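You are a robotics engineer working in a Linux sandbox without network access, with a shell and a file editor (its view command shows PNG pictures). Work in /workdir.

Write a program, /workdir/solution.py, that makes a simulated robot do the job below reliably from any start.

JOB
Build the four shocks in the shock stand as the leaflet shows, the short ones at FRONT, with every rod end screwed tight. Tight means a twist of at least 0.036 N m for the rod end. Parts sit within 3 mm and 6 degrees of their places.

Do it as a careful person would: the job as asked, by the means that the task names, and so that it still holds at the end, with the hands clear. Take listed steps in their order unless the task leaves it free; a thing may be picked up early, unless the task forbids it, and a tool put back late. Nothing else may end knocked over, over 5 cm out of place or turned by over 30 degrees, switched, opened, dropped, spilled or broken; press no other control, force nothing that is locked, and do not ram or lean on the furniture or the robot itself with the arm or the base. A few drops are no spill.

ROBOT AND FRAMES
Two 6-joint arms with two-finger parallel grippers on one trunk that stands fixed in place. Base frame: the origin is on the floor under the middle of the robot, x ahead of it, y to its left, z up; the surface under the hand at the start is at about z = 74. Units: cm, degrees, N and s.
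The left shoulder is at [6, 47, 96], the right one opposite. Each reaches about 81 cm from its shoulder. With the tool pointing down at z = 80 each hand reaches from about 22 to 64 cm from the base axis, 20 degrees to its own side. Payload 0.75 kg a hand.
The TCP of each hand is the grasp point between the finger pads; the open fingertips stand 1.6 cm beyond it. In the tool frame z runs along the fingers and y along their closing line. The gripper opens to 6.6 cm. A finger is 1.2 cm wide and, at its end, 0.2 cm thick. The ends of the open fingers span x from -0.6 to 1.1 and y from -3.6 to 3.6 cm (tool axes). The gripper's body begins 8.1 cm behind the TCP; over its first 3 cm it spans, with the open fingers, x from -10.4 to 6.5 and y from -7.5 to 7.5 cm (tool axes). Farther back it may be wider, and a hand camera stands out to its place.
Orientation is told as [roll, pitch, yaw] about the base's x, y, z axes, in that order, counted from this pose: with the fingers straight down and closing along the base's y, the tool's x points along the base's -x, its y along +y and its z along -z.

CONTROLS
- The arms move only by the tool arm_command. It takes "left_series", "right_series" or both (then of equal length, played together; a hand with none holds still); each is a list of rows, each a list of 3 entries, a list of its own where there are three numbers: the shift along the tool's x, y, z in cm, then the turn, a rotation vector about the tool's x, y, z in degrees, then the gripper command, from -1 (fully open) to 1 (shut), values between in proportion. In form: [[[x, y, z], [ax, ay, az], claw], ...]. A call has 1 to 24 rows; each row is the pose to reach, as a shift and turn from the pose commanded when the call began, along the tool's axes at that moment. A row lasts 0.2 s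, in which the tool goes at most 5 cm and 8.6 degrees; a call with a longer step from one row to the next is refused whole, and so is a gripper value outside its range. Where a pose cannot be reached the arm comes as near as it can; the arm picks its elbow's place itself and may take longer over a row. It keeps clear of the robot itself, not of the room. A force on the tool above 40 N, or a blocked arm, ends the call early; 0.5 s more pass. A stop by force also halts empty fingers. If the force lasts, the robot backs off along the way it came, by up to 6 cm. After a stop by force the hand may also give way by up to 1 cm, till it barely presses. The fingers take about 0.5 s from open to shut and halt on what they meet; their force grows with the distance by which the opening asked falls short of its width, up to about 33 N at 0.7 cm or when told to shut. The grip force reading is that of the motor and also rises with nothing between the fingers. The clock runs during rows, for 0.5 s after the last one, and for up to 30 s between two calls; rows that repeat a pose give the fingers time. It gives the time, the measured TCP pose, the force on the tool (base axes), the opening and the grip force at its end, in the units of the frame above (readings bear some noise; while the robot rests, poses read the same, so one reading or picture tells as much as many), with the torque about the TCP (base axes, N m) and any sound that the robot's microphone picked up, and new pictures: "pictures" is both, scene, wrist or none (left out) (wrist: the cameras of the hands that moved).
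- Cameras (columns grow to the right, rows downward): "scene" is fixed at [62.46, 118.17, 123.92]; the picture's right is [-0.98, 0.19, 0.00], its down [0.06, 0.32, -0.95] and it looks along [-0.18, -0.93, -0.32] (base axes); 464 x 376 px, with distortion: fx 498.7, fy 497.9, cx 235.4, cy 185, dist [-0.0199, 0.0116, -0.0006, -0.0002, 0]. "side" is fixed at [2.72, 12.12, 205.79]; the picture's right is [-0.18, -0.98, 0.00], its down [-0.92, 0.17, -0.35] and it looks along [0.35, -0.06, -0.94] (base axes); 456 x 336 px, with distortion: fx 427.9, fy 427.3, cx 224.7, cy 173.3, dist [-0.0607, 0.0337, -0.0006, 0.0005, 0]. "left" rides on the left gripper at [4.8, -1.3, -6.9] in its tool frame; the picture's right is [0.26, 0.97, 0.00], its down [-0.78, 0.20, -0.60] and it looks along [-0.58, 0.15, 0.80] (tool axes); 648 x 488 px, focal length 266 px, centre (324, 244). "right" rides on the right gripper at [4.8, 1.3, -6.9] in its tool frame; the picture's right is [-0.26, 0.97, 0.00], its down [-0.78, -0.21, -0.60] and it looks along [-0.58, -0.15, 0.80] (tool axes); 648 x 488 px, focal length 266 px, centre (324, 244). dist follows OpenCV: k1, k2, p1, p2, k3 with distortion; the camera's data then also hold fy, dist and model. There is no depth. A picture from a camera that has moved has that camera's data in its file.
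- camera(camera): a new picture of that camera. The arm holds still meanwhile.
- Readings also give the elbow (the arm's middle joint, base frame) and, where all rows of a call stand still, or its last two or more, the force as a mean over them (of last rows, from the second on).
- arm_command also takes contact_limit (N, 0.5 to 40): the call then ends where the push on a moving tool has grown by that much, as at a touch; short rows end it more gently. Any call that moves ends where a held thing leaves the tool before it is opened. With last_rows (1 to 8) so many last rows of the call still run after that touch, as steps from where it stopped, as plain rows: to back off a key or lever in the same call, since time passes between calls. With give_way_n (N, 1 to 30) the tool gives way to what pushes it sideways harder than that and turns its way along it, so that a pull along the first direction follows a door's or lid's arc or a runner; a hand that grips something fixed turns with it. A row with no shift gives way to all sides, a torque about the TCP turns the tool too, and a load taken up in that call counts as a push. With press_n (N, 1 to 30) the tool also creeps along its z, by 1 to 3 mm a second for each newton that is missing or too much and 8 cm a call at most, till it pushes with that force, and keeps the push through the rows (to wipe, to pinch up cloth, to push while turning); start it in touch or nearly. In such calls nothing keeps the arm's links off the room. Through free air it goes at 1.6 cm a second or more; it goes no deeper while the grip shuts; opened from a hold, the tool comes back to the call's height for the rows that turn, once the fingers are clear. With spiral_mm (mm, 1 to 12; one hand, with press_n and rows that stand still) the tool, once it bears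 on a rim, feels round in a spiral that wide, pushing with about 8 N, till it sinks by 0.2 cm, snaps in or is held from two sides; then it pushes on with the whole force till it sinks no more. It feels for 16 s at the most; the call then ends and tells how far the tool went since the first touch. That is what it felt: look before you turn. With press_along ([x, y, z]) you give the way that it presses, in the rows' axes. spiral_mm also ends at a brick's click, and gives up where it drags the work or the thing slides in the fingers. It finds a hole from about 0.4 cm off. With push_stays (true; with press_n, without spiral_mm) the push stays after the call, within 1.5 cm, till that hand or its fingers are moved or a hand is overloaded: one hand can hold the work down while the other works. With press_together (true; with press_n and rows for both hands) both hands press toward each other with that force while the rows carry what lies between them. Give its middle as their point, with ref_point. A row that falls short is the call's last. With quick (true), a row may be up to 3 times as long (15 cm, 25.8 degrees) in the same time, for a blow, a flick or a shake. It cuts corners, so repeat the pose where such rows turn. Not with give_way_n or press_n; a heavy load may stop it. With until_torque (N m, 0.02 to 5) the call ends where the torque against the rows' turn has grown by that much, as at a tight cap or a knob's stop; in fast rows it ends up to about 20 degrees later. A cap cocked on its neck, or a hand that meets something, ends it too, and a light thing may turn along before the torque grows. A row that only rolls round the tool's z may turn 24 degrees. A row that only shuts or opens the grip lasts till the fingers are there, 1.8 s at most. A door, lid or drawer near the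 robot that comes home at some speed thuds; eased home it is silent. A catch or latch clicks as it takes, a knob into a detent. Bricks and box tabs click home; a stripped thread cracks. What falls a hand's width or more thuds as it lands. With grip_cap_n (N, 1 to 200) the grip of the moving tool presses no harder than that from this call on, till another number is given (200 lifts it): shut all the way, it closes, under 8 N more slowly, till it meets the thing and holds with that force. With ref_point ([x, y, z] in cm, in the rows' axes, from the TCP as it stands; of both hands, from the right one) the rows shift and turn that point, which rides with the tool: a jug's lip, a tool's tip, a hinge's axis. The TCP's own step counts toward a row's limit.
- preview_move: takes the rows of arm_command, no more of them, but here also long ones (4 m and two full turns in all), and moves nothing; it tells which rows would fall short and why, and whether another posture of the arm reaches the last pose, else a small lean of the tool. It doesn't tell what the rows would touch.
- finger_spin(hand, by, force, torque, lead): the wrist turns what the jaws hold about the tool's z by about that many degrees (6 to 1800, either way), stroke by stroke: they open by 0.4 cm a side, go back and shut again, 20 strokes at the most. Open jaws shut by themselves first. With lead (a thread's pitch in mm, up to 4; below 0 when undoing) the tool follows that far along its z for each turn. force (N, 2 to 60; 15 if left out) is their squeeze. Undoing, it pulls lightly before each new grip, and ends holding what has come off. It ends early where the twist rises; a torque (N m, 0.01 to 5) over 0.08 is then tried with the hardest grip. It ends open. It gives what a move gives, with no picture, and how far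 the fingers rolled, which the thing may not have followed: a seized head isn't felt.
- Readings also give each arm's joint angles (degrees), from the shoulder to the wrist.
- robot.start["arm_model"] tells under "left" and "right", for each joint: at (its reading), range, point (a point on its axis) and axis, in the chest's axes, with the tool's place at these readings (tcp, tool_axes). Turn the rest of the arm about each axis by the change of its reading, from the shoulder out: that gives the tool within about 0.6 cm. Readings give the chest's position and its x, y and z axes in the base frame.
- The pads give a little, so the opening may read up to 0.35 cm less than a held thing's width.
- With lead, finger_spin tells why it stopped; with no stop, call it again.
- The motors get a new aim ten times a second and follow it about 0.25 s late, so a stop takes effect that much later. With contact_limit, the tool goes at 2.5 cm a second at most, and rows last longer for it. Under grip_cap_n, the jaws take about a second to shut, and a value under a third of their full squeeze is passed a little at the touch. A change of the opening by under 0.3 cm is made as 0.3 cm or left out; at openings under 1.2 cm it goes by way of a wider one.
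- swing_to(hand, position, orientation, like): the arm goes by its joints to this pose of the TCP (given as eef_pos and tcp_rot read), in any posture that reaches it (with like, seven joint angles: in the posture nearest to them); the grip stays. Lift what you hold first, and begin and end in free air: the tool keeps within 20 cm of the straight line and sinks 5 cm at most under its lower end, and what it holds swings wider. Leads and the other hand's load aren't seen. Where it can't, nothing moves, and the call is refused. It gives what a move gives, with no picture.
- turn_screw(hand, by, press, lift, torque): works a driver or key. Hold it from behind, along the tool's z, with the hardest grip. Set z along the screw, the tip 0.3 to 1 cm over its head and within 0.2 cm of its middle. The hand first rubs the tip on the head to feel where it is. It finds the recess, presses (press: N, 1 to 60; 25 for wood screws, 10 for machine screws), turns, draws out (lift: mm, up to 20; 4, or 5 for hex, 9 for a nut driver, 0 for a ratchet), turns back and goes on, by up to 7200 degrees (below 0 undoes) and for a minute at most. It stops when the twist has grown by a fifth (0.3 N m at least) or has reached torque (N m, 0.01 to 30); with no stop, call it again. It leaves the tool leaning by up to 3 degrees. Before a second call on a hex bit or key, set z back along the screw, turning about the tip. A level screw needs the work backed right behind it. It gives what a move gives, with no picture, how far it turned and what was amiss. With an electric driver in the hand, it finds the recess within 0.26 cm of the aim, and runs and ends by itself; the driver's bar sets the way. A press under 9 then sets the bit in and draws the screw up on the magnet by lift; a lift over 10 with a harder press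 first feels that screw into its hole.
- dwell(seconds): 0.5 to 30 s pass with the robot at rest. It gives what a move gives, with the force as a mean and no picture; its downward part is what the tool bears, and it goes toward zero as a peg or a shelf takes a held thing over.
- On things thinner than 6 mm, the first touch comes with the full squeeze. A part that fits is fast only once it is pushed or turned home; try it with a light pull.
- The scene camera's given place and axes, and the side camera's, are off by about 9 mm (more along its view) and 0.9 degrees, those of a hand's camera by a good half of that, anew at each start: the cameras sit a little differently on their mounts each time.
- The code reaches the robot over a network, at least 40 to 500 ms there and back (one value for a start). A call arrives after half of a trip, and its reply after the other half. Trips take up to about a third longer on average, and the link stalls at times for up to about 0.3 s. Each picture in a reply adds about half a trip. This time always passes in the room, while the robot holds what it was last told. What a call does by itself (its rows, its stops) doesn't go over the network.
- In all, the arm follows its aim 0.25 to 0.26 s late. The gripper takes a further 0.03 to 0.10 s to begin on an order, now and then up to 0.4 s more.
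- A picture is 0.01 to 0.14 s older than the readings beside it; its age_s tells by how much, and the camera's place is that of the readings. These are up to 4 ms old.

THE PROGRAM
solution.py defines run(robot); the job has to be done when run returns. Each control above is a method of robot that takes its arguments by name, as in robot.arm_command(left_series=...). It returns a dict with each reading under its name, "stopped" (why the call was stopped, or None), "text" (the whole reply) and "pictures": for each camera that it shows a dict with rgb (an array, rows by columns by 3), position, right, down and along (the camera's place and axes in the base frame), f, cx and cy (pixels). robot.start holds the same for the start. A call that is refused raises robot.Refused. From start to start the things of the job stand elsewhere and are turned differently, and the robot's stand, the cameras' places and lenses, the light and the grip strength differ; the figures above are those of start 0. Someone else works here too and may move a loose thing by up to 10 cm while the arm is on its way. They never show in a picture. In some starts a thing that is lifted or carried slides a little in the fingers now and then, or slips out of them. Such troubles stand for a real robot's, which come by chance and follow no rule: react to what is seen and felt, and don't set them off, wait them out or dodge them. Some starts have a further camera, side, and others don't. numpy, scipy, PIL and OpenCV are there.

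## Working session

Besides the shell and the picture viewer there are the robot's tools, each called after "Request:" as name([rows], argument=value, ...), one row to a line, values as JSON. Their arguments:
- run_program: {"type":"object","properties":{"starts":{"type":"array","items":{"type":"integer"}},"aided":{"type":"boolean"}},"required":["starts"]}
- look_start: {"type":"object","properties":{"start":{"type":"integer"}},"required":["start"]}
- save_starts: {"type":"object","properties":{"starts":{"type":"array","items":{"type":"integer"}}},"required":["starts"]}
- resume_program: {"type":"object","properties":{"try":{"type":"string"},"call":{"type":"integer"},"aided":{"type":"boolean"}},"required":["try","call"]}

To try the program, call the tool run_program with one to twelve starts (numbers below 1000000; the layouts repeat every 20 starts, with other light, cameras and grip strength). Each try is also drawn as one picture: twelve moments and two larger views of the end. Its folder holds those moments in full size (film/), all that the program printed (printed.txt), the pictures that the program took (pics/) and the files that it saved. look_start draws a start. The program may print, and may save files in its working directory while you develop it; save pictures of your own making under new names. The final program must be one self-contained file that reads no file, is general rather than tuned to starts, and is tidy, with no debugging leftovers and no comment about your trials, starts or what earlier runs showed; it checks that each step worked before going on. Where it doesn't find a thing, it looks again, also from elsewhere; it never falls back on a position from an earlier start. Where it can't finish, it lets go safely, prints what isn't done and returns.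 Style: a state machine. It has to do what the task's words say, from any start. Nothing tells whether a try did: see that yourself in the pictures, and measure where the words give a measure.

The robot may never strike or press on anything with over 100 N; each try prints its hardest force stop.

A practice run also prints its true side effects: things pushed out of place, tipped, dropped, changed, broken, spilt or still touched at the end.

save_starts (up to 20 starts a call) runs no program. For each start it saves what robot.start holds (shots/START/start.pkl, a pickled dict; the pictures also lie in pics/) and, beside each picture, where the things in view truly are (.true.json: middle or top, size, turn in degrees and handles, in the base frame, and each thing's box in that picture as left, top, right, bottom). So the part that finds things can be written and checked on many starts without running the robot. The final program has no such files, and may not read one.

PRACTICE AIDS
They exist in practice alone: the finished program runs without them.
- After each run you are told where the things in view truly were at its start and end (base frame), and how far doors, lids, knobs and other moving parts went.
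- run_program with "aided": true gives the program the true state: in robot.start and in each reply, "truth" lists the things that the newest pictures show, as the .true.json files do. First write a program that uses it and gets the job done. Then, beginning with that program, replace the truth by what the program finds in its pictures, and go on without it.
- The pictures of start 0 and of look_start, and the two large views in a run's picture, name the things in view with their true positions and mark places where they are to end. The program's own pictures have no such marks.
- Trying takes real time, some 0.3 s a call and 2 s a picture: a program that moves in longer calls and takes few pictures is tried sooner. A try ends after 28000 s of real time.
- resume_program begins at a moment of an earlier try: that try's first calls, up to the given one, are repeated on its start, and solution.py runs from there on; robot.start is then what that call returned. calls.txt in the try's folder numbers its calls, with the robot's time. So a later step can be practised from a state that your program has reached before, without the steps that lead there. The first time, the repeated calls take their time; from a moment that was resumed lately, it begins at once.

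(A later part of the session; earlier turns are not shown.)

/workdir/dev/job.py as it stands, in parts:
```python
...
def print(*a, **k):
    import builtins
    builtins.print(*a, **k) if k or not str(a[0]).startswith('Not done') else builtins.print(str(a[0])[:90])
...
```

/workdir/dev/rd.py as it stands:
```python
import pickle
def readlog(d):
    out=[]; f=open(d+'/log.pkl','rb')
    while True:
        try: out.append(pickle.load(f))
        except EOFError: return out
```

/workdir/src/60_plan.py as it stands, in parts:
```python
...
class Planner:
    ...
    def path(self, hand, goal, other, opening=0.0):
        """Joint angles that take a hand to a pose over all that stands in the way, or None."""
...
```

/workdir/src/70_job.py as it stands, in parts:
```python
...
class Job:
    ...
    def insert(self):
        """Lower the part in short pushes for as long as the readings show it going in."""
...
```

```bash
cd /workdir; cat runs/014_start0/log.txt | grep -v "look " | cut -c1-200 | sed -n 18,125p
```

```text
[434 918]    move l 17 to [ -5.76  48.9  103.96] miss [-0.1   0.2   0.12] dq [-0.29 -0.3   0.11 -0.08  0.05 -0.64] F [-1.2, 0.5, -0.2] T [0.04, -0.05, -0.09] op 3.69 0.1 
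[436 925]    move r 26 to [ 0.17 -2.23 92.11] miss [ 0.01  0.15 -0.22] dq [ 0.13  0.3  -0.12 -0.09 -0.28  0.1 ] F [8.1, 10.1, -0.2] T [-0.1, 0.04, 0.03] op 0.57 33.1 
[438 931]    move l 15 to [-4.77  9.01 97.82] miss [-0.05  0.   -0.04] dq [-0.14  0.04  0.14  1.12  0.25 -1.26] F [-0.9, -1.9, -0.1] T [-0.02, -0.03, 0.11] op 6.57 0.1 
[439 931]    load True mid [ 0.08 -2.24 90.29] yaw 47 tilt 0.7 slid [ 0.   -0.05 -0.04] agree [0.35 0.99 0.43 0.97] ['spring collar [ 0.  -2.4 78.7] y171.0 t0', 'long damper [ 0.  -2.4 82. ] y-90.0 t0
[439 931] == insert
[440 933]    move r 1 to [ 0.08 -2.26 91.25] miss [ 0.03  0.12 -0.36] dq [ 0.06  0.47 -0.18 -0.   -0.21  0.06] F [10.4, 11.2, 1.7] T [-0.14, 0.1, -0.03] op 0.57 32.6 
[441 934]    move r 1 to [ 0.08 -2.25 91.25] miss [ 0.05  0.03 -0.28] dq [-0.02  0.31 -0.04  0.   -0.19 -0.02] F [1.3, 0.5, 0.2] T [0.09, -0.03, 0.03] op 0.57 32.4 
[442 936]    move r 1 to [ 0.08 -2.25 91.25] miss [-0.04 -0.01 -0.11] dq [ 0.02  0.25 -0.28  0.01  0.37 -0.02] F [-2.7, -3.4, -1.1] T [-0.12, 0.03, 0.02] op 0.57 33.0 
[443 937]    move r 1 to [ 0.09 -2.24 91.24] miss [-0.02  0.01 -0.07] dq [-0.    0.11 -0.08  0.07  0.1  -0.06] F [-4.7, -4.9, -2.1] T [0.11, -0.01, 0.07] op 0.57 33.1 
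[443 937]    settled r [-0.03  0.   -0.07] [-0.34  0.19  0.03]
[444 940]    move r 4 to [ 0.11 -2.22 90.19] miss [0.08 0.01 0.77] dq [-0.01 -0.67 -0.18 -0.11  0.2   0.25] F [-7.7, -8.8, 0.8] T [0.12, 0.01, -0.02] op 0.57 33.3 
[445 941]    move r 2 to [ 0.08 -2.26 92.  ] miss [-0.04  0.04 -0.05] dq [ 0.09  0.18 -0.24 -0.08  0.22 -0.14] F [1.3, 0.7, -0.5] T [0.05, -0.06, 0.01] op 0.57 33.1 
[445 941] == carry
[446 943]    move r 1 to [ 0.08 -2.26 92.  ] miss [ 0.04  0.   -0.22] dq [-0.07  0.14  0.17  0.12 -0.29 -0.15] F [1.5, 2.7, -1.4] T [0.07, -0.02, 0.02] op 0.57 33.2 
[448 943]    load True mid [ 0.01 -2.47 90.18] yaw 47 tilt 0.5 slid [ 0.08 -0.07 -0.05] agree [0.35 0.99 0.43 1.  ] ['spring collar [ 0.  -2.4 78.7] y171.0 t0', 'long damper [ 0.  -2.4 82. ] y-90.0 t0
[448 943] == insert
[449 946]    move r 1 to [ 0.13 -2.18 91.25] miss [-0.02 -0.03 -0.05] dq [-0.    0.14 -0.19 -0.    0.29 -0.02] F [-6.3, -6.5, -1.4] T [0.06, -0.07, 0.01] op 0.57 33.0 
[449 946]    settled r [-0.03 -0.04 -0.05] [-0.47  0.83  0.07]
[450 948]    move r 4 to [ 0.16 -2.16 90.19] miss [0.09 0.08 0.48] dq [-0.01 -0.27 -0.36  0.    0.16  0.02] F [4.6, 5.9, 4.4] T [-0.23, 0.28, -0.03] op 0.57 33.4 
[451 949]    move r 1 to [ 0.23 -2.1  91.33] miss [-0.03 -0.04 -0.41] dq [-0.    0.37  0.06 -0.    0.01 -0.  ] F [6.6, 8.6, 0.0] T [-0.2, 0.14, -0.03] op 0.57 32.5 
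[452 951]    move r 1 to [ 0.23 -2.1  91.33] miss [-0.01 -0.08 -0.41] dq [-0.04  0.33  0.12 -0.03 -0.05 -0.02] F [0.4, 0.5, -2.2] T [0.08, 0.05, 0.03] op 0.57 33.0 
[453 952]    move r 1 to [ 0.23 -2.1  91.33] miss [-0.12 -0.12 -0.51] dq [-0.01  0.36  0.23  0.05  0.14 -0.12] F [-3.9, -2.7, -3.8] T [0.02, -0.13, 0.1] op 0.57 33.3 
[453 952]    settled r [-0.15 -0.15 -0.51] [-0.08  0.25  0.12]
[456 955]    move r 3 to [ 0.25 -2.08 90.37] miss [ 0.   -0.05  0.3 ] dq [-0.01 -0.29 -0.02 -0.07  0.2   0.19] F [-5.5, -6.7, -0.2] T [0.08, 0.02, 0.02] op 0.57 32.8 
[456 955]    CAUGHT True rise 0.18 [ 0.63  0.39  0.64  0.43  0.59 -0.19  0.75  0.18] ['spring collar [ 0.1 -2.3 78.7] y171.0 t1', 'long damper [ 0.1 -2.3 82. ] y-90.0 t1', 'spring cup [ 0.1 -2.3 86.8]
[456 955] == release
[457 956]    opening r 1.62 -> 1.59 0.1 
[458 958]    move r 3 to [ 0.27 -2.11 93.22] miss [ 0.05  0.04 -0.08] dq [ 0.02  0.41 -0.63 -0.09  0.43 -0.04] F [-3.5, -4.2, -2.6] T [0.05, -0.05, 0.03] op 1.59 0.0 
[458 958] == check
[460 958] CHECK rod end [0.02 0.05 0.35] tilt 0.4 sup 0.89 tries 1 ['spring collar [ 0.  -2.3 78.7] y171.0 t0', 'long damper [ 0.  -2.3 82. ] y-90.0 t0', 'spring cup [ 0.  -2.3 86.7] y32.0 t0', 'long 
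[460 958] == choose
[460 958] == tighten
[461 964]    move l 15 to [ -5.76  48.9  103.96] miss [-0.14  0.    0.1 ] dq [-0.05 -0.32  0.16  0.08  0.08 -0.23] F [2.1, -0.8, -0.2] T [0.02, 0.04, -0.1] op 6.57 0.0 
[462 969]    move r 15 to [-0.04 -2.26 93.43] miss [ 0.02  0.09 -0.15] dq [ 0.01  0.59 -0.82  0.11  0.44  0.08] F [-6.5, -5.5, -3.2] T [0.01, -0.11, -0.02] op 2.37 0.2 
[463 971]    move r 5 to [-0.04 -2.26 89.93] miss [ 0.04  0.1  -0.16] dq [ 0.02  0.53 -0.7   0.05  0.31 -0.09] F [2.5, 3.5, -0.9] T [-0.03, -0.1, -0.1] op 2.37 0.1 
[463 971]    settled r [ 0.04  0.1  -0.16] [-0.05  0.12  0.16]
[464 978]    move r 16 to [ 0.14 -2.43 89.63] miss [ 0.08 -0.07  0.16] dq [-0.1  -0.2   0.07 -0.01 -0.01 -0.4 ] F [3.3, 4.1, 1.4] T [-0.02, 0.12, 0.1] op 1.23 32.9 
[465 983]    move r 16 to [-0.04 -2.26 89.91] miss [-0.03 -0.02  0.02] dq [ 0.01  0.06 -0.16 -0.03  0.25  0.08] F [1.1, 0.7, -0.2] T [-0.09, 0.04, -0.02] op 2.43 0.1 
[465 983]    settled r [-0.03 -0.03  0.02] [-0.13  0.11 -0.03]
[466 989]    move r 16 to [ 0.14 -2.43 89.61] miss [-0.05  0.02  0.32] dq [ 0.09 -0.1  -0.43 -0.09  0.55 -0.08] F [-5.7, -7.3, 0.2] T [-0.03, -0.13, -0.01] op 1.08 32.9 
[467 994]    move r 16 to [-0.04 -2.26 89.89] miss [-0.03 -0.01 -0.11] dq [-0.06  0.42 -0.58  0.21  0.59  0.18] F [-2.8, -3.0, -1.7] T [0.12, -0.02, 0.01] op 2.37 0.0 
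[467 994]    settled r [-0.04 -0.01 -0.11] [-0.15  0.47 -0.16]
[468 1000]    move r 16 to [ 0.14 -2.43 89.59] miss [-0.   -0.02 -0.02] dq [-0.03  0.31 -0.56  0.05  0.57 -0.13] F [-3.6, -3.8, 0.1] T [0.17, -0.02, 0.06] op 1.23 33.2 
[469 1005]    move r 16 to [-0.04 -2.26 89.86] miss [-0.06  0.1  -0.06] dq [ 0.06  0.37 -0.56  0.17  0.42  0.12] F [-6.2, -5.8, -2.1] T [0.01, -0.05, -0.06] op 2.43 0.1 
[469 1005]    settled r [-0.07  0.1  -0.06] [-0.03  0.29 -0.01]
[470 1012]    move r 16 to [ 0.14 -2.43 89.56] miss [ 0.   -0.04  0.21] dq [ 0.02 -0.14 -0.14 -0.13  0.28 -0.2 ] F [2.2, 3.3, 0.2] T [-0.11, -0.07, 0.03] op 1.23 32.9 
[471 1017]    move r 16 to [-0.04 -2.26 89.84] miss [0.11 0.13 0.26] dq [-0.02  0.19 -0.82  0.08  0.34  0.1 ] F [3.2, 3.4, 0.8] T [-0.1, 0.05, -0.04] op 2.43 0.1 
[472 1018]    move r 1 to [-0.04 -2.26 89.84] miss [-0.    0.01  0.19] dq [ 0.02  0.01 -0.38 -0.04  0.4  -0.11] F [-7.7, -7.2, -2.1] T [0.08, -0.02, 0.09] op 2.43 0.1 
[472 1018]    settled r [-0.    0.01  0.19] [-0.24  0.24  0.24]
[473 1024]    move r 16 to [ 0.14 -2.43 89.54] miss [0.2  0.06 0.5 ] dq [ 0.   -0.13 -0.65 -0.34  0.25 -0.13] F [9.3, 10.4, 5.6] T [-0.24, 0.05, -0.03] op 1.02 33.0 
[474 1028]    move r 16 to [-0.04 -2.26 89.82] miss [-0.02 -0.14  0.09] dq [-0.12 -0.05 -0.08  0.08  0.45  0.05] F [-6.4, -6.6, -2.1] T [0.13, -0.03, 0.0] op 2.43 0.0 
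[475 1030]    move r 1 to [-0.04 -2.27 89.82] miss [ 0.01  0.06 -0.07] dq [ 0.01  0.19 -0.22  0.08  0.05 -0.17] F [8.4, 8.3, 0.8] T [-0.13, 0.04, -0.04] op 2.43 0.1 
[475 1030]    settled r [ 0.01  0.06 -0.07] [0.25 0.29 0.2 ]
[476 1037]    move r 16 to [ 0.14 -2.43 89.52] miss [0.01 0.05 0.45] dq [ 0.05  0.11 -1.06 -0.04  1.01 -0.24] F [-9.8, -12.8, -1.8] T [0.09, -0.02, 0.01] op 1.11 33.1 
[477 1042]    move r 16 to [-0.04 -2.26 89.79] miss [0.07 0.14 0.24] dq [ 0.03  0.02 -0.46  0.08  0.07 -0.04] F [2.9, 3.1, 1.4] T [-0.1, 0.02, -0.07] op 2.4 0.1 
[478 1044]    move r 1 to [-0.04 -2.26 89.79] miss [ 0.03  0.02 -0.04] dq [-0.01  0.54 -0.96 -0.01  0.78  0.17] F [-1.5, -0.7, -1.1] T [-0.11, -0.04, -0.02] op 2.4 0.0 
[478 1044]    settled r [ 0.02  0.01 -0.04] [-0.45  0.36 -0.03]
[479 1050]    move r 16 to [ 0.14 -2.43 89.49] miss [ 0.05 -0.06  0.24] dq [-0.04 -0.46  0.44 -0.11 -0.3  -0.03] F [2.7, 4.0, 1.2] T [-0.08, 0.17, -0.02] op 1.02 33.3 
[480 1055]    move r 16 to [-0.04 -2.26 89.77] miss [0.06 0.05 0.  ] dq [-0.04  0.15 -0.28  0.08  0.06  0.17] F [3.9, 2.9, 0.3] T [0.02, -0.07, -0.1] op 2.43 0.1 
[480 1055]    settled r [0.06 0.05 0.  ] [ 0.1   0.04 -0.2 ]
[481 1063]    move r 16 to [ 0.14 -2.43 89.47] miss [0.08 0.03 0.29] dq [-0.02  0.06 -0.65 -0.07  0.47 -0.06] F [-5.1, -5.0, -0.1] T [0.03, 0.0, -0.03] op 1.02 33.1 
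[482 1068]    move r 16 to [-0.04 -2.26 89.75] miss [-0.1  -0.07  0.14] dq [ 0.02 -0.16  0.02  0.01  0.38 -0.01] F [-2.0, -2.0, -1.1] T [-0.11, 0.02, -0.07] op 2.43 0.0 
[482 1068]    settled r [-0.11 -0.07  0.14] [-0.15  0.18  0.09]
[483 1074]    move r 16 to [ 0.14 -2.43 89.45] miss [0.19 0.03 0.43] dq [-0.05 -0.   -0.77 -0.23  0.42 -0.33] F [1.7, 1.2, 2.6] T [-0.14, -0.1, 0.03] op 1.11 32.9 
[484 1079]    move r 16 to [-0.04 -2.26 89.72] miss [ 0.14 -0.03  0.24] dq [-0.1   0.   -0.46 -0.05  0.29  0.21] F [4.9, 4.0, 0.7] T [-0.12, 0.0, -0.06] op 2.4 0.0 
[485 1081]    move r 1 to [-0.03 -2.26 89.72] miss [-0.07 -0.02  0.03] dq [-0.   -0.07  0.07  0.11  0.13 -0.04] F [-4.3, -3.9, -1.6] T [0.01, 0.0, -0.04] op 2.4 0.1 
[485 1081]    settled r [-0.08 -0.02  0.03] [0.04 0.5  0.1 ]
[486 1088]    move r 16 to [ 0.14 -2.43 89.42] miss [0.03 0.06 0.33] dq [ 0.09 -0.02 -0.56 -0.2   0.46 -0.25] F [5.0, 7.7, 3.3] T [-0.13, 0.21, 0.08] op 1.02 33.2 
[487 1093]    move r 16 to [-0.04 -2.26 89.7 ] miss [ 0.06  0.1  -0.15] dq [-0.03  0.48 -0.61  0.17  0.2  -0.04] F [8.1, 8.4, 0.9] T [-0.12, 0.03, -0.09] op 2.43 0.1 
[487 1093]    settled r [ 0.06  0.1  -0.15] [0.07 0.16 0.03]
[488 1098]    move r 16 to [ 0.14 -2.43 89.4 ] miss [-0.01 -0.01  0.07] dq [ 0.02  0.13 -0.39 -0.04  0.42 -0.23] F [-2.9, -2.8, -1.0] T [-0.02, 0.03, -0.06] op 1.02 33.1 
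[489 1103]    move r 16 to [-0.04 -2.26 89.68] miss [-0.03  0.06  0.11] dq [ 0.03 -0.11  0.02  0.12 -0.04  0.04] F [5.2, 4.6, 1.2] T [-0.07, 0.07, -0.07] op 2.43 0.0 
[489 1103]    settled r [-0.03  0.06  0.11] [ 0.17 -0.   -0.03]
[490 1110]    move r 16 to [ 0.14 -2.43 89.38] miss [0.1  0.06 0.36] dq [ 0.04  0.12 -0.89 -0.21  0.64 -0.39] F [7.2, 10.5, 5.0] T [-0.14, 0.26, 0.04] op 1.11 32.9 
[491 1115]    move r 16 to [-0.04 -2.26 89.65] miss [-0.03  0.    0.26] dq [-0.03  0.09 -0.66  0.13  0.75  0.13] F [-8.7, -8.9, -2.3] T [0.12, -0.08, 0.0] op 2.4 0.1 
[492 1116]    move r 1 to [-0.04 -2.26 89.65] miss [-0.1  -0.06 -0.1 ] dq [-0.01  0.14 -0.08  0.1   0.37 -0.27] F [-4.9, -5.8, -2.8] T [0.13, -0.04, 0.02] op 2.4 0.0 
[492 1116]    settled r [-0.11 -0.06 -0.1 ] [-0.36  0.57  0.36]
[493 1122]    move r 16 to [ 0.14 -2.43 89.35] miss [-0.02 -0.02  0.25] dq [-0.02 -0.14 -0.21  0.07  0.37 -0.37] F [-5.3, -6.0, -0.4] T [-0.06, 0.06, 0.05] op 1.02 33.2 
[494 1127]    move r 16 to [-0.04 -2.26 89.63] miss [-0.03 -0.07  0.24] dq [-0.04 -0.25  0.01  0.03  0.26  0.04] F [2.8, 3.5, 1.4] T [-0.13, 0.05, -0.03] op 2.43 0.0 
[495 1128]    move r 1 to [-0.04 -2.27 89.63] miss [-0.08 -0.04  0.1 ] dq [ 0.01  0.03 -0.26  0.06  0.52 -0.16] F [-7.7, -7.7, -2.3] T [0.14, -0.02, 0.01] op 2.43 0.0 
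[495 1128]    settled r [-0.09 -0.04  0.1 ] [-0.06  0.3   0.25]
[496 1135]    move r 16 to [ 0.14 -2.43 89.33] miss [ 0.06 -0.06  0.45] dq [-0.01 -0.26 -0.36 -0.22  0.5  -0.27] F [-11.0, -11.5, -0.2] T [0.06, -0.16, 0.0] op 1.02 33.1 
[497 1140]    move r 16 to [-0.04 -2.26 89.61] miss [-0.   -0.06  0.28] dq [-0.08  0.01 -0.56  0.09  0.76  0.2 ] F [-9.3, -9.3, -2.1] T [0.08, -0.02, -0.05] op 2.43 0.0 
[498 1142]    move r 1 to [-0.03 -2.26 89.61] miss [-0.06  0.   -0.16] dq [-0.01 -0.11  0.53  0.17 -0.41 -0.23] F [9.1, 9.1, 0.3] T [-0.06, 0.09, -0.07] op 2.43 0.0 
[498 1142]    settled r [-0.06  0.   -0.16] [0.1  0.4  0.18]
[499 1149]    move r 16 to [ 0.14 -2.43 89.31] miss [-0.08  0.05  0.25] dq [ 0.13 -0.   -0.47 -0.1   0.57 -0.1 ] F [-8.1, -9.8, -2.6] T [0.14, -0.02, -0.03] op 1.11 33.3 
[500 1154]    move r 16 to [-0.04 -2.26 89.58] miss [-0.03 -0.09  0.27] dq [-0.03 -0.26 -0.02 -0.03  0.37  0.37] F [-7.2, -6.5, -1.3] T [0.06, 0.01, -0.06] op 2.43 0.1 
[501 1155]    move r 1 to [-0.04 -2.26 89.58] miss [0.   0.07 0.49] dq [-0.01 -0.17 -0.59  0.17  0.54 -0.02] F [3.8, 3.9, 1.3] T [-0.02, 0.06, 0.02] op 2.43 0.0 
[502 1157]    move r 1 to [-0.04 -2.26 89.58] miss [-0.07 -0.08 -0.06] dq [ 0.   -0.05  0.19 -0.02  0.1   0.15] F [-6.9, -6.3, -2.7] T [0.09, -0.11, 0.02] op 2.43 0.0 
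[502 1157]    settled r [-0.07 -0.08 -0.06] [-0.3   0.44 -0.09]
[503 1164]    move r 16 to [ 0.14 -2.43 89.28] miss [0.14 0.06 0.41] dq [-0.07 -0.08 -0.6   0.02  0.28 -0.38] F [9.0, 11.2, 4.5] T [-0.09, 0.16, -0.01] op 1.02 32.8 
[504 1168]    move r 16 to [-0.04 -2.26 89.56] miss [0.05 0.01 0.49] dq [-0.02 -0.03 -0.89 -0.03  0.86  0.09] F [-7.0, -7.5, 0.3] T [-0.02, 0.09, 0.04] op 2.43 0.1 
[505 1170]    move r 1 to [-0.04 -2.26 89.56] miss [-0.04  0.02  0.09] dq [ 0.    0.47 -1.07  0.11  1.05 -0.1 ] F [-6.7, -6.3, -3.0] T [0.0, -0.12, 0.04] op 2.43 0.1 
[505 1170]    settled r [-0.06  0.01  0.09] [-0.45  0.69  0.32]
[506 1176]    move r 16 to [ 0.14 -2.43 89.26] miss [-0.01 -0.07  0.49] dq [ 0.05 -0.4  -0.17 -0.24  0.51  0.01] F [-7.9, -9.7, 0.3] T [0.08, -0.15, 0.07] op 1.02 32.6 
[507 1181]    move r 16 to [-0.04 -2.26 89.54] miss [ 0.02 -0.08  0.24] dq [-0.11 -0.   -0.45  0.08  0.63 -0.02] F [-5.2, -4.9, -1.3] T [0.06, 0.04, 0.05] op 2.43 0.1 
[508 1183]    move r 1 to [-0.03 -2.27 89.54] miss [0.01 0.02 0.52] dq [-0.   -0.15 -0.69  0.    0.74  0.08] F [-5.1, -6.1, 0.2] T [-0.05, 0.04, 0.08] op 2.43 0.0 
[509 1184]    move r 1 to [-0.03 -2.26 89.54] miss [-0.05 -0.03 -0.06] dq [ 0.02  0.21 -0.29 -0.01  0.41  0.04] F [3.0, 2.7, -0.6] T [0.06, -0.03, -0.02] op 2.43 0.0 
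[509 1184]    settled r [-0.06 -0.04 -0.06] [-0.38  0.78  0.13]
[510 1191]    move r 16 to [ 0.14 -2.43 89.24] miss [0.01 0.05 0.23] dq [ 0.07 -0.18 -0.07 -0.13  0.03 -0.32] F [8.4, 9.1, 4.0] T [-0.14, 0.19, 0.09] op 1.11 32.6 
[511 1196]    move r 16 to [-0.04 -2.26 89.53] miss [-0.01 -0.02 -0.03] dq [ 0.    0.15 -0.24 -0.04  0.26  0.07] F [-1.7, -1.5, -0.5] T [0.12, -0.03, -0.07] op 2.4 0.0 
[511 1196]    settled r [-0.01 -0.02 -0.03] [-0.15  0.11 -0.03]
[512 1202]    move r 16 to [ 0.14 -2.43 89.23] miss [0.08 0.03 0.24] dq [-0.    0.07 -0.57 -0.11  0.39 -0.13] F [4.8, 7.4, 2.1] T [-0.15, 0.21, -0.07] op 1.02 32.8 
[513 1207]    move r 16 to [-0.04 -2.26 89.53] miss [-0.02 -0.12 -0.15] dq [-0.07  0.31 -0.31 -0.03  0.54  0.06] F [-6.5, -6.8, -3.6] T [0.12, -0.03, 0.04] op 2.43 0.1 
[513 1207]    settled r [-0.03 -0.14 -0.15] [-0.39  0.36 -0.04]
[514 1212]    move r 16 to [ 0.14 -2.43 89.23] miss [0.01 0.03 0.29] dq [ 0.01 -0.13 -0.29  0.01  0.27 -0.12] F [2.0, 2.4, 0.6] T [-0.09, 0.12, -0.07] op 1.02 32.9 
[515 1217]    move r 16 to [-0.04 -2.26 89.53] miss [-0.07 -0.13 -0.01] dq [-0.08 -0.03  0.07  0.1   0.35  0.06] F [-2.1, -1.6, -1.6] T [0.11, -0.02, -0.1] op 2.43 0.1 
[516 1219]    move r 1 to [-0.04 -2.27 89.53] miss [-0.    0.   -0.01] dq [-0.02  0.02 -0.    0.07 -0.   -0.2 ] F [9.0, 8.2, 1.0] T [-0.12, 0.0, -0.01] op 2.43 0.1 
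```

```bash
cd /workdir && cat runs/014_start0/log.txt | grep -v "look \|settled" | cut -c1-200 | sed -n '/^\[517/,$p' | cut -c1-190| grep -v "op 2.[34]"; python3 - <<'E'
import sys; sys.path.insert(0,'/workdir/dev')
from rd import readlog
L=readlog('/workdir/runs/014_start0')
last=None
for n,name,kw,rep in L:
    if 460<n<535 and isinstance(rep,dict) and rep.get('truth') and kw.get('until_torque'):
        print(n,[(t['name'][-6:],t['centre'][2],t['yaw']) for t in rep['truth'] if abs(t['centre'][1]+4.2)<1 and abs(t['centre'][0]-45)<1],rep['right_opening'],rep['right_torque'][2])
E
```

```text
[517 1227]    move r 16 to [ 0.14 -2.43 89.23] miss [-0.01  0.06  0.25] dq [ 0.08 -0.05 -0.36 -0.11  0.3  -0.33] F [4.6, 5.5, 3.0] T [-0.01, 0.05, 0.11] op 1.11 33.0 
[520 1241] stopped: stopped in row 17 (right hand): the torque grew by the amount asked; the commanded pose is now the measured one
[520 1241]    move r 16 to [ 0.14 -2.43 89.23] miss [-0.02  0.14  0.19] dq [ 0.14 -0.5   0.63 -0.12 -0.81 -4.89] F [6.5, 10.1, 3.3] T [-0.22, 0.16, -0.01] op 1.02 32.9 
[524 1250] stopped: stopped in row 4 (right hand): the torque grew by the amount asked; the commanded pose is now the measured one
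[524 1250]    move r 17 to [ 0.14 -2.43 89.23] miss [-0.15  0.5   1.98] dq [  -5.51   -3.11    2.19   17.65   -2.35 -119.49] F [-10.8, -10.1, -0.4] T [-0.01, -0.14, -0.04] op 1.2 32.9 
[525 1252]    opening r 3.0 -> 3.0 0.0 
[526 1254]    move r 4 to [ 0.02 -1.89 94.91] miss [0.13 0.27 1.37] dq [-0.03 -0.95 -0.65  0.37 -0.23 -0.13] F [9.0, 9.5, 1.8] T [-0.12, 0.04, -0.12] op 3.0 0.0 
[526 1254] TIGHT turns 7.36
[526 1254] == choose
[526 1254] ROUTE right rod end [-11.5  -27.52  76.2 ] -> [ 0.  -7.2] the rod end of shock 4 cost 0.4 lean 5 cpu 0.6
[526 1254] == approach
[528 1261]    move r 19 to [-11.54 -27.56  85.26] miss [ 0.    0.1  -0.13] dq [ 0.16  0.24  0.01 -0.03 -0.3   0.25] F [5.1, 3.4, -2.7] T [-0.1, 0.09, -0.02] op 2.19 0.0 
[529 1261]    examine True rod end [-11.53 -27.52  76.2 ] yaw 90 tilt 0.0 [1.  0.9] []
[529 1261] == approach
[530 1265]    move r 9 to [-11.53 -27.58  85.26] miss [ 0.01 -0.09 -0.03] dq [-0.12  0.09 -0.06 -0.06  0.18  0.12] F [-0.1, -0.8, -0.4] T [-0.08, 0.06, 0.02] op 2.19 0.0 
[531 1265]    examine True rod end [-11.53 -27.53  76.2 ] yaw 88 tilt 0.0 [1.   0.82] []
[531 1265] == pick
[532 1269]    move r 6 to [-11.53 -27.28  78.67] miss [-0.08  0.03  0.02] dq [ 0.14 -0.12  0.14 -0.05 -0.08  0.2 ] F [1.1, -0.1, -1.7] T [0.05, -0.1, 0.02] op 2.19 0.0 
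[533 1270]    move r 1 to [-11.54 -27.28  77.77] miss [0.03 0.08 0.12] dq [ 0.1  -0.22  0.02 -0.04 -0.04  0.35] F [3.9, 1.9, -1.5] T [-0.02, 0.06, 0.05] op 2.19 0.0 
[534 1272]    move r 1 to [-11.53 -27.27  77.77] miss [-0.04  0.05  0.12] dq [ 0.03 -0.23  0.03  0.23  0.18 -0.27] F [0.0, -2.0, -0.7] T [0.07, -0.07, 0.0] op 2.19 0.2 
[535 1273]    move r 1 to [-11.53 -27.27  77.77] miss [0.04 0.07 0.1 ] dq [-0.02 -0.17  0.02  0.28 -0.07 -0.25] F [0.0, -0.2, -0.2] T [0.01, 0.01, 0.03] op 2.19 0.1 
[536 1274]    opening r 0.0 -> 0.57 33.1 
[537 1276]    move r 4 to [-11.53 -27.21  80.87] miss [-0.08  0.02 -0.11] dq [ 0.15  0.14  0.08 -0.11 -0.12  0.31] F [3.9, 2.2, -1.6] T [-0.04, 0.11, 0.03] op 0.57 33.4 
[537 1276] == carry
[539 1284]    move r 25 to [ 0.22 -6.97 92.07] miss [-0.07  0.1   0.11] dq [ 0.18 -0.09 -0.03 -0.15  0.01  0.31] F [-0.9, -0.9, 0.3] T [-0.06, 0.0, -0.09] op 0.57 33.2 
[541 1289]    move l 15 to [-4.35  4.35 98.15] miss [-0.06  0.08  0.34] dq [ 0.06 -0.5   0.12 -0.63 -0.03  0.9 ] F [1.0, 0.9, 0.0] T [0.05, 0.08, -0.06] op 6.57 0.0 
[542 1289]    load True mid [-0.01 -7.17 90.6 ] yaw 44 tilt 0.3 slid [ 0.09 -0.08  0.  ] agree [0.33 0.92 0.43 0.98] ['spring collar [ 0.  -7.2 78.7] y-79.0 t0', 'long spring [ 0.  -7.1 82.9
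[542 1289] == insert
[543 1291]    move r 1 to [ 0.19 -6.87 91.23] miss [-0.02 -0.08  0.04] dq [-0.06 -0.06  0.02  0.04  0.21 -0.23] F [-4.5, -3.9, -2.7] T [0.05, -0.1, -0.02] op 0.57 33.6 
[544 1292]    move r 1 to [ 0.2  -6.87 91.23] miss [-0.06  0.04  0.06] dq [ 0.    0.14 -0.37  0.2   0.45 -0.03] F [0.7, 0.6, -0.5] T [0.13, -0.04, -0.01] op 0.57 33.3 
[545 1294]    move r 1 to [ 0.21 -6.86 91.23] miss [-0.02 -0.07  0.07] dq [-0.   -0.05 -0.04 -0.1   0.23 -0.04] F [-0.9, -2.3, -1.3] T [0.05, -0.01, 0.06] op 0.57 32.9 
[546 1295]    move r 1 to [ 0.21 -6.86 91.23] miss [-0.03  0.   -0.13] dq [0.01 0.13 0.01 0.04 0.03 0.24] F [-3.7, -3.8, -2.0] T [0.03, -0.04, 0.02] op 0.57 33.0 
[547 1298]    move r 4 to [ 0.16 -6.9  90.18] miss [0.06 0.01 0.44] dq [-0.01 -0.21 -0.48 -0.06  0.52 -0.09] F [-0.5, -1.5, 1.6] T [-0.12, 0.11, 0.04] op 0.57 32.8 
[548 1299]    move r 1 to [ 0.19 -6.91 91.28] miss [-0.05 -0.01 -0.06] dq [-0.    0.05  0.03  0.09  0.09 -0.  ] F [6.6, 5.4, 0.3] T [-0.1, 0.21, 0.02] op 0.57 33.3 
[551 1302]    move r 3 to [ 0.22 -6.89 90.33] miss [-0.05 -0.02  0.33] dq [ 0.02 -0.6   0.46 -0.01 -0.27  0.01] F [7.8, 7.9, 5.1] T [-0.27, 0.27, -0.02] op 0.57 33.0 
[551 1302]    CAUGHT True rise 0.57 [0.67 0.51 0.65 0.67 0.66 0.16 0.67 0.57] ['spring collar [ 0.1 -7.1 78.7] y-79.0 t0', 'long spring [ 0.  -7.1 82.9] y91.0 t0', 'long damper [ 0.1 -7.2 82
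[551 1302] == release
[552 1303]    opening r 1.62 -> 1.59 0.1 
[553 1305]    move r 3 to [ 0.16 -6.99 93.11] miss [ 0.04  0.07 -0.2 ] dq [-0.    0.17  0.08  0.07 -0.33  0.02] F [1.4, 2.9, -0.1] T [0.05, -0.07, 0.03] op 1.59 0.0 
[553 1305] == check
[555 1305] CHECK rod end [0.05 0.02 0.32] tilt 0.6 sup 0.88 tries 0 ['spring collar [ 0.1 -7.1 78.7] y-79.0 t0', 'long spring [ 0.1 -7.1 82.9] y91.0 t0', 'long damper [ 0.1 -7.2 82. ] y-90.0
[555 1305] == choose
[555 1305] == finish
[556 1311]    move l 15 to [ -5.76  48.9  103.96] miss [-0.34  0.07  0.03] dq [-0.19 -0.7   0.72  0.1  -0.11  0.1 ] F [-1.6, 0.9, -1.1] T [0.04, 0.09, 0.05] op 6.57 0.0 
[557 1315]    move r 15 to [ -5.88 -45.29 103.86] miss [ 0.17 -0.12  0.04] dq [-0.09  0.26 -0.36 -0.19  0.03 -0.19] F [4.0, -0.2, 0.9] T [0.04, -0.02, 0.08] op 1.59 0.0 
[557 1315] end; real 1327 s, cpu 9 s
464 [('collar', 78.7, 164.0), ('damper', 82.0, -96.0), ('ng cup', 86.8, 26.0), ('spring', 82.9, -89.0)] 1.23 0.1
466 [('collar', 78.7, 164.0), ('damper', 82.0, -96.0), ('ng cup', 86.8, 26.0), ('spring', 82.9, -89.0)] 1.08 -0.01
468 [('collar', 78.7, 164.0), ('damper', 82.0, -97.0), ('ng cup', 86.8, 26.0), ('spring', 82.9, -89.0)] 1.23 0.06
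470 [('collar', 78.7, 164.0), ('damper', 82.0, -97.0), ('ng cup', 86.8, 26.0), ('spring', 82.9, -90.0)] 1.23 0.03
473 [('collar', 78.7, 161.0), ('damper', 82.0, -90.0), ('ng cup', 86.8, 22.0), ('spring', 82.9, -94.0)] 1.02 -0.03
476 [('collar', 78.9, 152.0), ('damper', 82.2, -97.0), ('ng cup', 87.0, 15.0), ('spring', 83.1, -101.0)] 1.11 0.01
479 [('collar', 78.7, 151.0), ('damper', 82.0, -96.0), ('ng cup', 86.8, 19.0), ('spring', 82.9, -102.0)] 1.02 -0.02
481 [('collar', 78.7, 149.0), ('damper', 82.0, -96.0), ('ng cup', 86.8, 17.0), ('spring', 82.9, -104.0)] 1.02 -0.03
483 [('collar', 78.7, 151.0), ('damper', 82.0, -96.0), ('ng cup', 86.8, 19.0), ('spring', 82.9, -102.0)] 1.11 0.03
486 [('collar', 78.7, 150.0), ('damper', 82.0, -97.0), ('ng cup', 86.8, 18.0), ('spring', 82.9, -102.0)] 1.02 0.08
488 [('collar', 78.7, 151.0), ('damper', 82.0, -97.0), ('ng cup', 86.8, 20.0), ('spring', 82.9, -101.0)] 1.02 -0.06
490 [('collar', 78.7, 152.0), ('damper', 82.0, -95.0), ('ng cup', 86.8, 20.0), ('spring', 82.9, -100.0)] 1.11 0.04
493 [('collar', 78.7, 151.0), ('damper', 82.0, -96.0), ('ng cup', 86.8, 19.0), ('spring', 82.9, -101.0)] 1.02 0.05
496 [('collar', 78.8, 148.0), ('damper', 82.1, -94.0), ('ng cup', 86.8, 17.0), ('spring', 83.0, -104.0)] 1.02 0.0
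499 [('collar', 79.0, 144.0), ('damper', 82.3, -97.0), ('ng cup', 87.0, 12.0), ('spring', 83.2, -109.0)] 1.11 -0.03
503 [('collar', 78.7, 144.0), ('damper', 82.0, -91.0), ('ng cup', 86.7, 12.0), ('spring', 82.9, -108.0)] 1.02 -0.01
506 [('collar', 78.7, 141.0), ('damper', 82.0, -94.0), ('ng cup', 86.8, 8.0), ('spring', 82.9, -112.0)] 1.02 0.07
510 [('collar', 78.7, 138.0), ('damper', 82.0, -97.0), ('ng cup', 86.8, 5.0), ('spring', 82.9, -115.0)] 1.11 0.09
512 [('collar', 78.7, 138.0), ('damper', 82.0, -97.0), ('ng cup', 86.8, 5.0), ('spring', 82.9, -115.0)] 1.02 -0.07
514 [('collar', 78.8, 132.0), ('damper', 82.1, -93.0), ('ng cup', 86.9, 0.0), ('spring', 83.0, -120.0)] 1.02 -0.07
517 [('collar', 78.7, 127.0), ('damper', 82.0, -97.0), ('ng cup', 86.7, -5.0), ('spring', 82.9, -125.0)] 1.11 0.11
520 [('collar', 78.7, 125.0), ('damper', 82.0, -99.0), ('ng cup', 86.7, -8.0), ('spring', 82.9, -127.0)] 1.02 -0.01
524 [('collar', 78.7, 127.0), ('damper', 82.0, -97.0), ('ng cup', 86.8, -7.0), ('spring', 82.9, -126.0)] 1.2 -0.04
```

```bash
cd /workdir && sed -n '/^\[519/,/^\[526/p' runs/014_start0/log.txt | cut -c1-190; python3 - <<'E'
import sys; sys.path.insert(0,'/workdir/dev')
from rd import readlog
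import numpy as np
L=readlog('/workdir/runs/014_start0')
for n,name,kw,rep in L:
    if n in (519,520,521,522,523,524):
        print(n,np.round(kw['right_series'][0][0],2),np.round(kw['right_series'][-1][0],2),[l for l in rep['text'].splitlines() if l.startswith('right') and 'elbow' not in l and 'allow' not in l or 'stop' in l])
E
```

```text
[519 1233]    move r 1 to [-0.05 -2.25 89.53] miss [-0.09 -0.02 -0.09] dq [ 0.01  0.16 -0.14  0.1   0.33 -0.09] F [-2.1, -2.1, -1.4] T [0.06, -0.07, -0.03] op 2.4 0.2 
[519 1233]    settled r [-0.1  -0.03 -0.09] [-0.47  0.29  0.16]
[520 1241] stopped: stopped in row 17 (right hand): the torque grew by the amount asked; the commanded pose is now the measured one
[520 1241]    move r 16 to [ 0.14 -2.43 89.23] miss [-0.02  0.14  0.19] dq [ 0.14 -0.5   0.63 -0.12 -0.81 -4.89] F [6.5, 10.1, 3.3] T [-0.22, 0.16, -0.01] op 1.02 32.9 
[521 1246]    move r 16 to [-0.06 -2.27 89.53] miss [0.06 0.18 1.63] dq [-0.1  -1.34 -0.46  0.53  0.37 -0.05] F [-9.0, -8.4, -3.1] T [0.04, -0.1, -0.06] op 2.43 0.1 
[522 1247]    move r 1 to [-0.06 -2.28 89.54] miss [0.06 0.31 1.96] dq [-0.   -1.33 -1.11  0.51  0.78 -0.33] F [-9.4, -8.9, -0.7] T [0.02, -0.01, 0.0] op 2.43 0.1 
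[523 1248]    move r 1 to [-0.06 -2.28 89.54] miss [0.16 0.3  1.65] dq [-0.03 -1.23 -0.72  0.38  0.17 -0.13] F [7.9, 8.5, 2.7] T [-0.08, 0.09, -0.04] op 2.43 0.0 
[523 1248]    settled r [0.16 0.32 1.66] [ 1.2  -0.35  0.25]
[524 1250] stopped: stopped in row 4 (right hand): the torque grew by the amount asked; the commanded pose is now the measured one
[524 1250]    move r 17 to [ 0.14 -2.43 89.23] miss [-0.15  0.5   1.98] dq [  -5.51   -3.11    2.19   17.65   -2.35 -119.49] F [-10.8, -10.1, -0.4] T [-0.01, -0.14, -0.04] op 1.2 32.9 
[525 1252]    opening r 3.0 -> 3.0 0.0 
[526 1254]    move r 4 to [ 0.02 -1.89 94.91] miss [0.13 0.27 1.37] dq [-0.03 -0.95 -0.65  0.37 -0.23 -0.13] F [9.0, 9.5, 1.8] T [-0.12, 0.04, -0.12] op 3.0 0.0 
519 [0.28 0.1  0.84] [-0.01  0.    0.  ] ['right_eef_pos: [44.99, -4.09, 89.69]', 'right_tcp_rot: [1.2, -11.2, 104.6]', 'right_contact_force: [-2.1, -2.1, -1.4]', 'right_torque: [0.06, -0.07, -0.03]', 'right_opening: 2.4', 'right_finger_force: 0.2', 'right_joint angles: [44.2, 48.4, 0.0, 45.8, 10.4, 81.4, -61.7]']
520 [0. 0. 0.] [ 0.4  -0.12  0.4 ] ['right_eef_pos: [45.18, -4.14, 89.5]', 'right_tcp_rot: [1.3, -9.4, -10.7]', 'right_contact_force: [6.5, 10.1, 3.3]', 'right_torque: [-0.22, 0.16, -0.01]', 'right_opening: 1.02', 'right_finger_force: 32.9', 'right_joint angles: [50.1, 47.5, 0.0, 47.6, -7.6, 79.2, 61.7]', 'stopped in row 17 (right hand): the torque grew by the amount asked; the commanded pose is now the measured one']
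521 [0. 0. 0.] [-0.33  0.4  -1.95] ['right_eef_pos: [45.13, -3.9, 91.42]', 'right_tcp_rot: [-0.5, -12.7, 109.5]', 'right_contact_force: [-9.0, -8.4, -3.1]', 'right_torque: [0.04, -0.1, -0.06]', 'right_opening: 2.43', 'right_finger_force: 0.1', 'right_joint angles: [43.9, 47.5, 0.0, 44.4, 11.4, 82.5, -66.5]']
522 [0.29 0.12 0.83] [ 0.01  0.01 -0.01] ['right_eef_pos: [45.13, -3.78, 91.76]', 'right_tcp_rot: [-0.4, -12.9, 110.0]', 'right_contact_force: [-9.4, -8.9, -0.7]', 'right_torque: [0.02, -0.01, 0.0]', 'right_opening: 2.43', 'right_finger_force: 0.1', 'right_joint angles: [43.9, 47.7, 0.0, 43.3, 11.6, 83.4, -66.9]']
523 [0.28 0.1  0.84] [-0. -0. -0.] ['right_eef_pos: [45.23, -3.79, 91.45]', 'right_tcp_rot: [-0.1, -12.6, 109.7]', 'right_contact_force: [7.9, 8.5, 2.7]', 'right_torque: [-0.08, 0.09, -0.04]', 'right_opening: 2.43', 'right_finger_force: 0.0', 'right_joint angles: [43.9, 48.4, 0.0, 42.6, 11.5, 83.8, -66.6]']
524 [0. 0. 0.] [ 0.4  -0.12  0.41] ['right_eef_pos: [45.12, -3.75, 91.46]', 'right_tcp_rot: [-0.3, -13.0, 95.9]', 'right_contact_force: [-10.8, -10.1, -0.4]', 'right_torque: [-0.01, -0.14, -0.04]', 'right_opening: 1.2', 'right_finger_force: 32.9', 'right_joint angles: [44.5, 44.9, 0.0, 49.2, 10.1, 77.7, -52.9]', 'stopped in row 4 (right hand): the torque grew by the amount asked; the commanded pose is now the measured one']
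```

```bash
cd /workdir; ls; ls src dev; wc -l src/*; cat build.py; ls runs | tail -5
```

```text
build.py
dev
old
pics
runs
shots
solution.py
src
start0
v
dev:
D.pkl
D2.pkl
base.py
col1.py
e1.py
e2.py
e3.py
ed.py
fit0.py
fit1.py
fit2.py
fit3.py
fr.py
fr2.py
g1.py
g2.py
g3.py
g4.py
g5.py
grip.pkl
job.py
kin.py
kin0.py
lay.py
log.py
m1.py
m2.py
mont.py
off.py
plot.py
rd.py
t_core.py
t_cup.py
t_find.py
t_plan.py
t_yaw.py
t_yaw2.py
t_yaw3.py
util.py
x1.py
x2.py
x3.py
x4.py
x5.py
x6.py
xlib.py

src:
10_core.py
20_hand.py
30_view.py
40_parts.py
50_world.py
60_plan.py
70_job.py
  351 src/10_core.py
  201 src/20_hand.py
  190 src/30_view.py
  265 src/40_parts.py
  163 src/50_world.py
  338 src/60_plan.py
  429 src/70_job.py
 1937 total
#!/usr/bin/env python3
"""build.py            -> final solution.py (src only)
   build.py dev/x.py.. -> src + dev/log.py + the given files"""
import sys, glob
files = sorted(glob.glob('/workdir/src/[0-9]*.py'))
extra = [a for a in sys.argv[1:] if a.endswith('.py')]
sets = [a for a in sys.argv[1:] if '=' in a]
text = ''.join(open(f).read() for f in files)
if len(sys.argv) > 1:
    text += '\n\n' + open('/workdir/dev/log.py').read() + '\n' + '\n'.join(sets) + '\n' + ''.join('\n' + open(f).read() for f in extra)
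compile(text, 'solution.py', 'exec')
open('/workdir/solution.py', 'w').write(text)
print(len(text.splitlines()), 'lines')
013_start0
013_start10
013_start2
013_start5
014_start0
```

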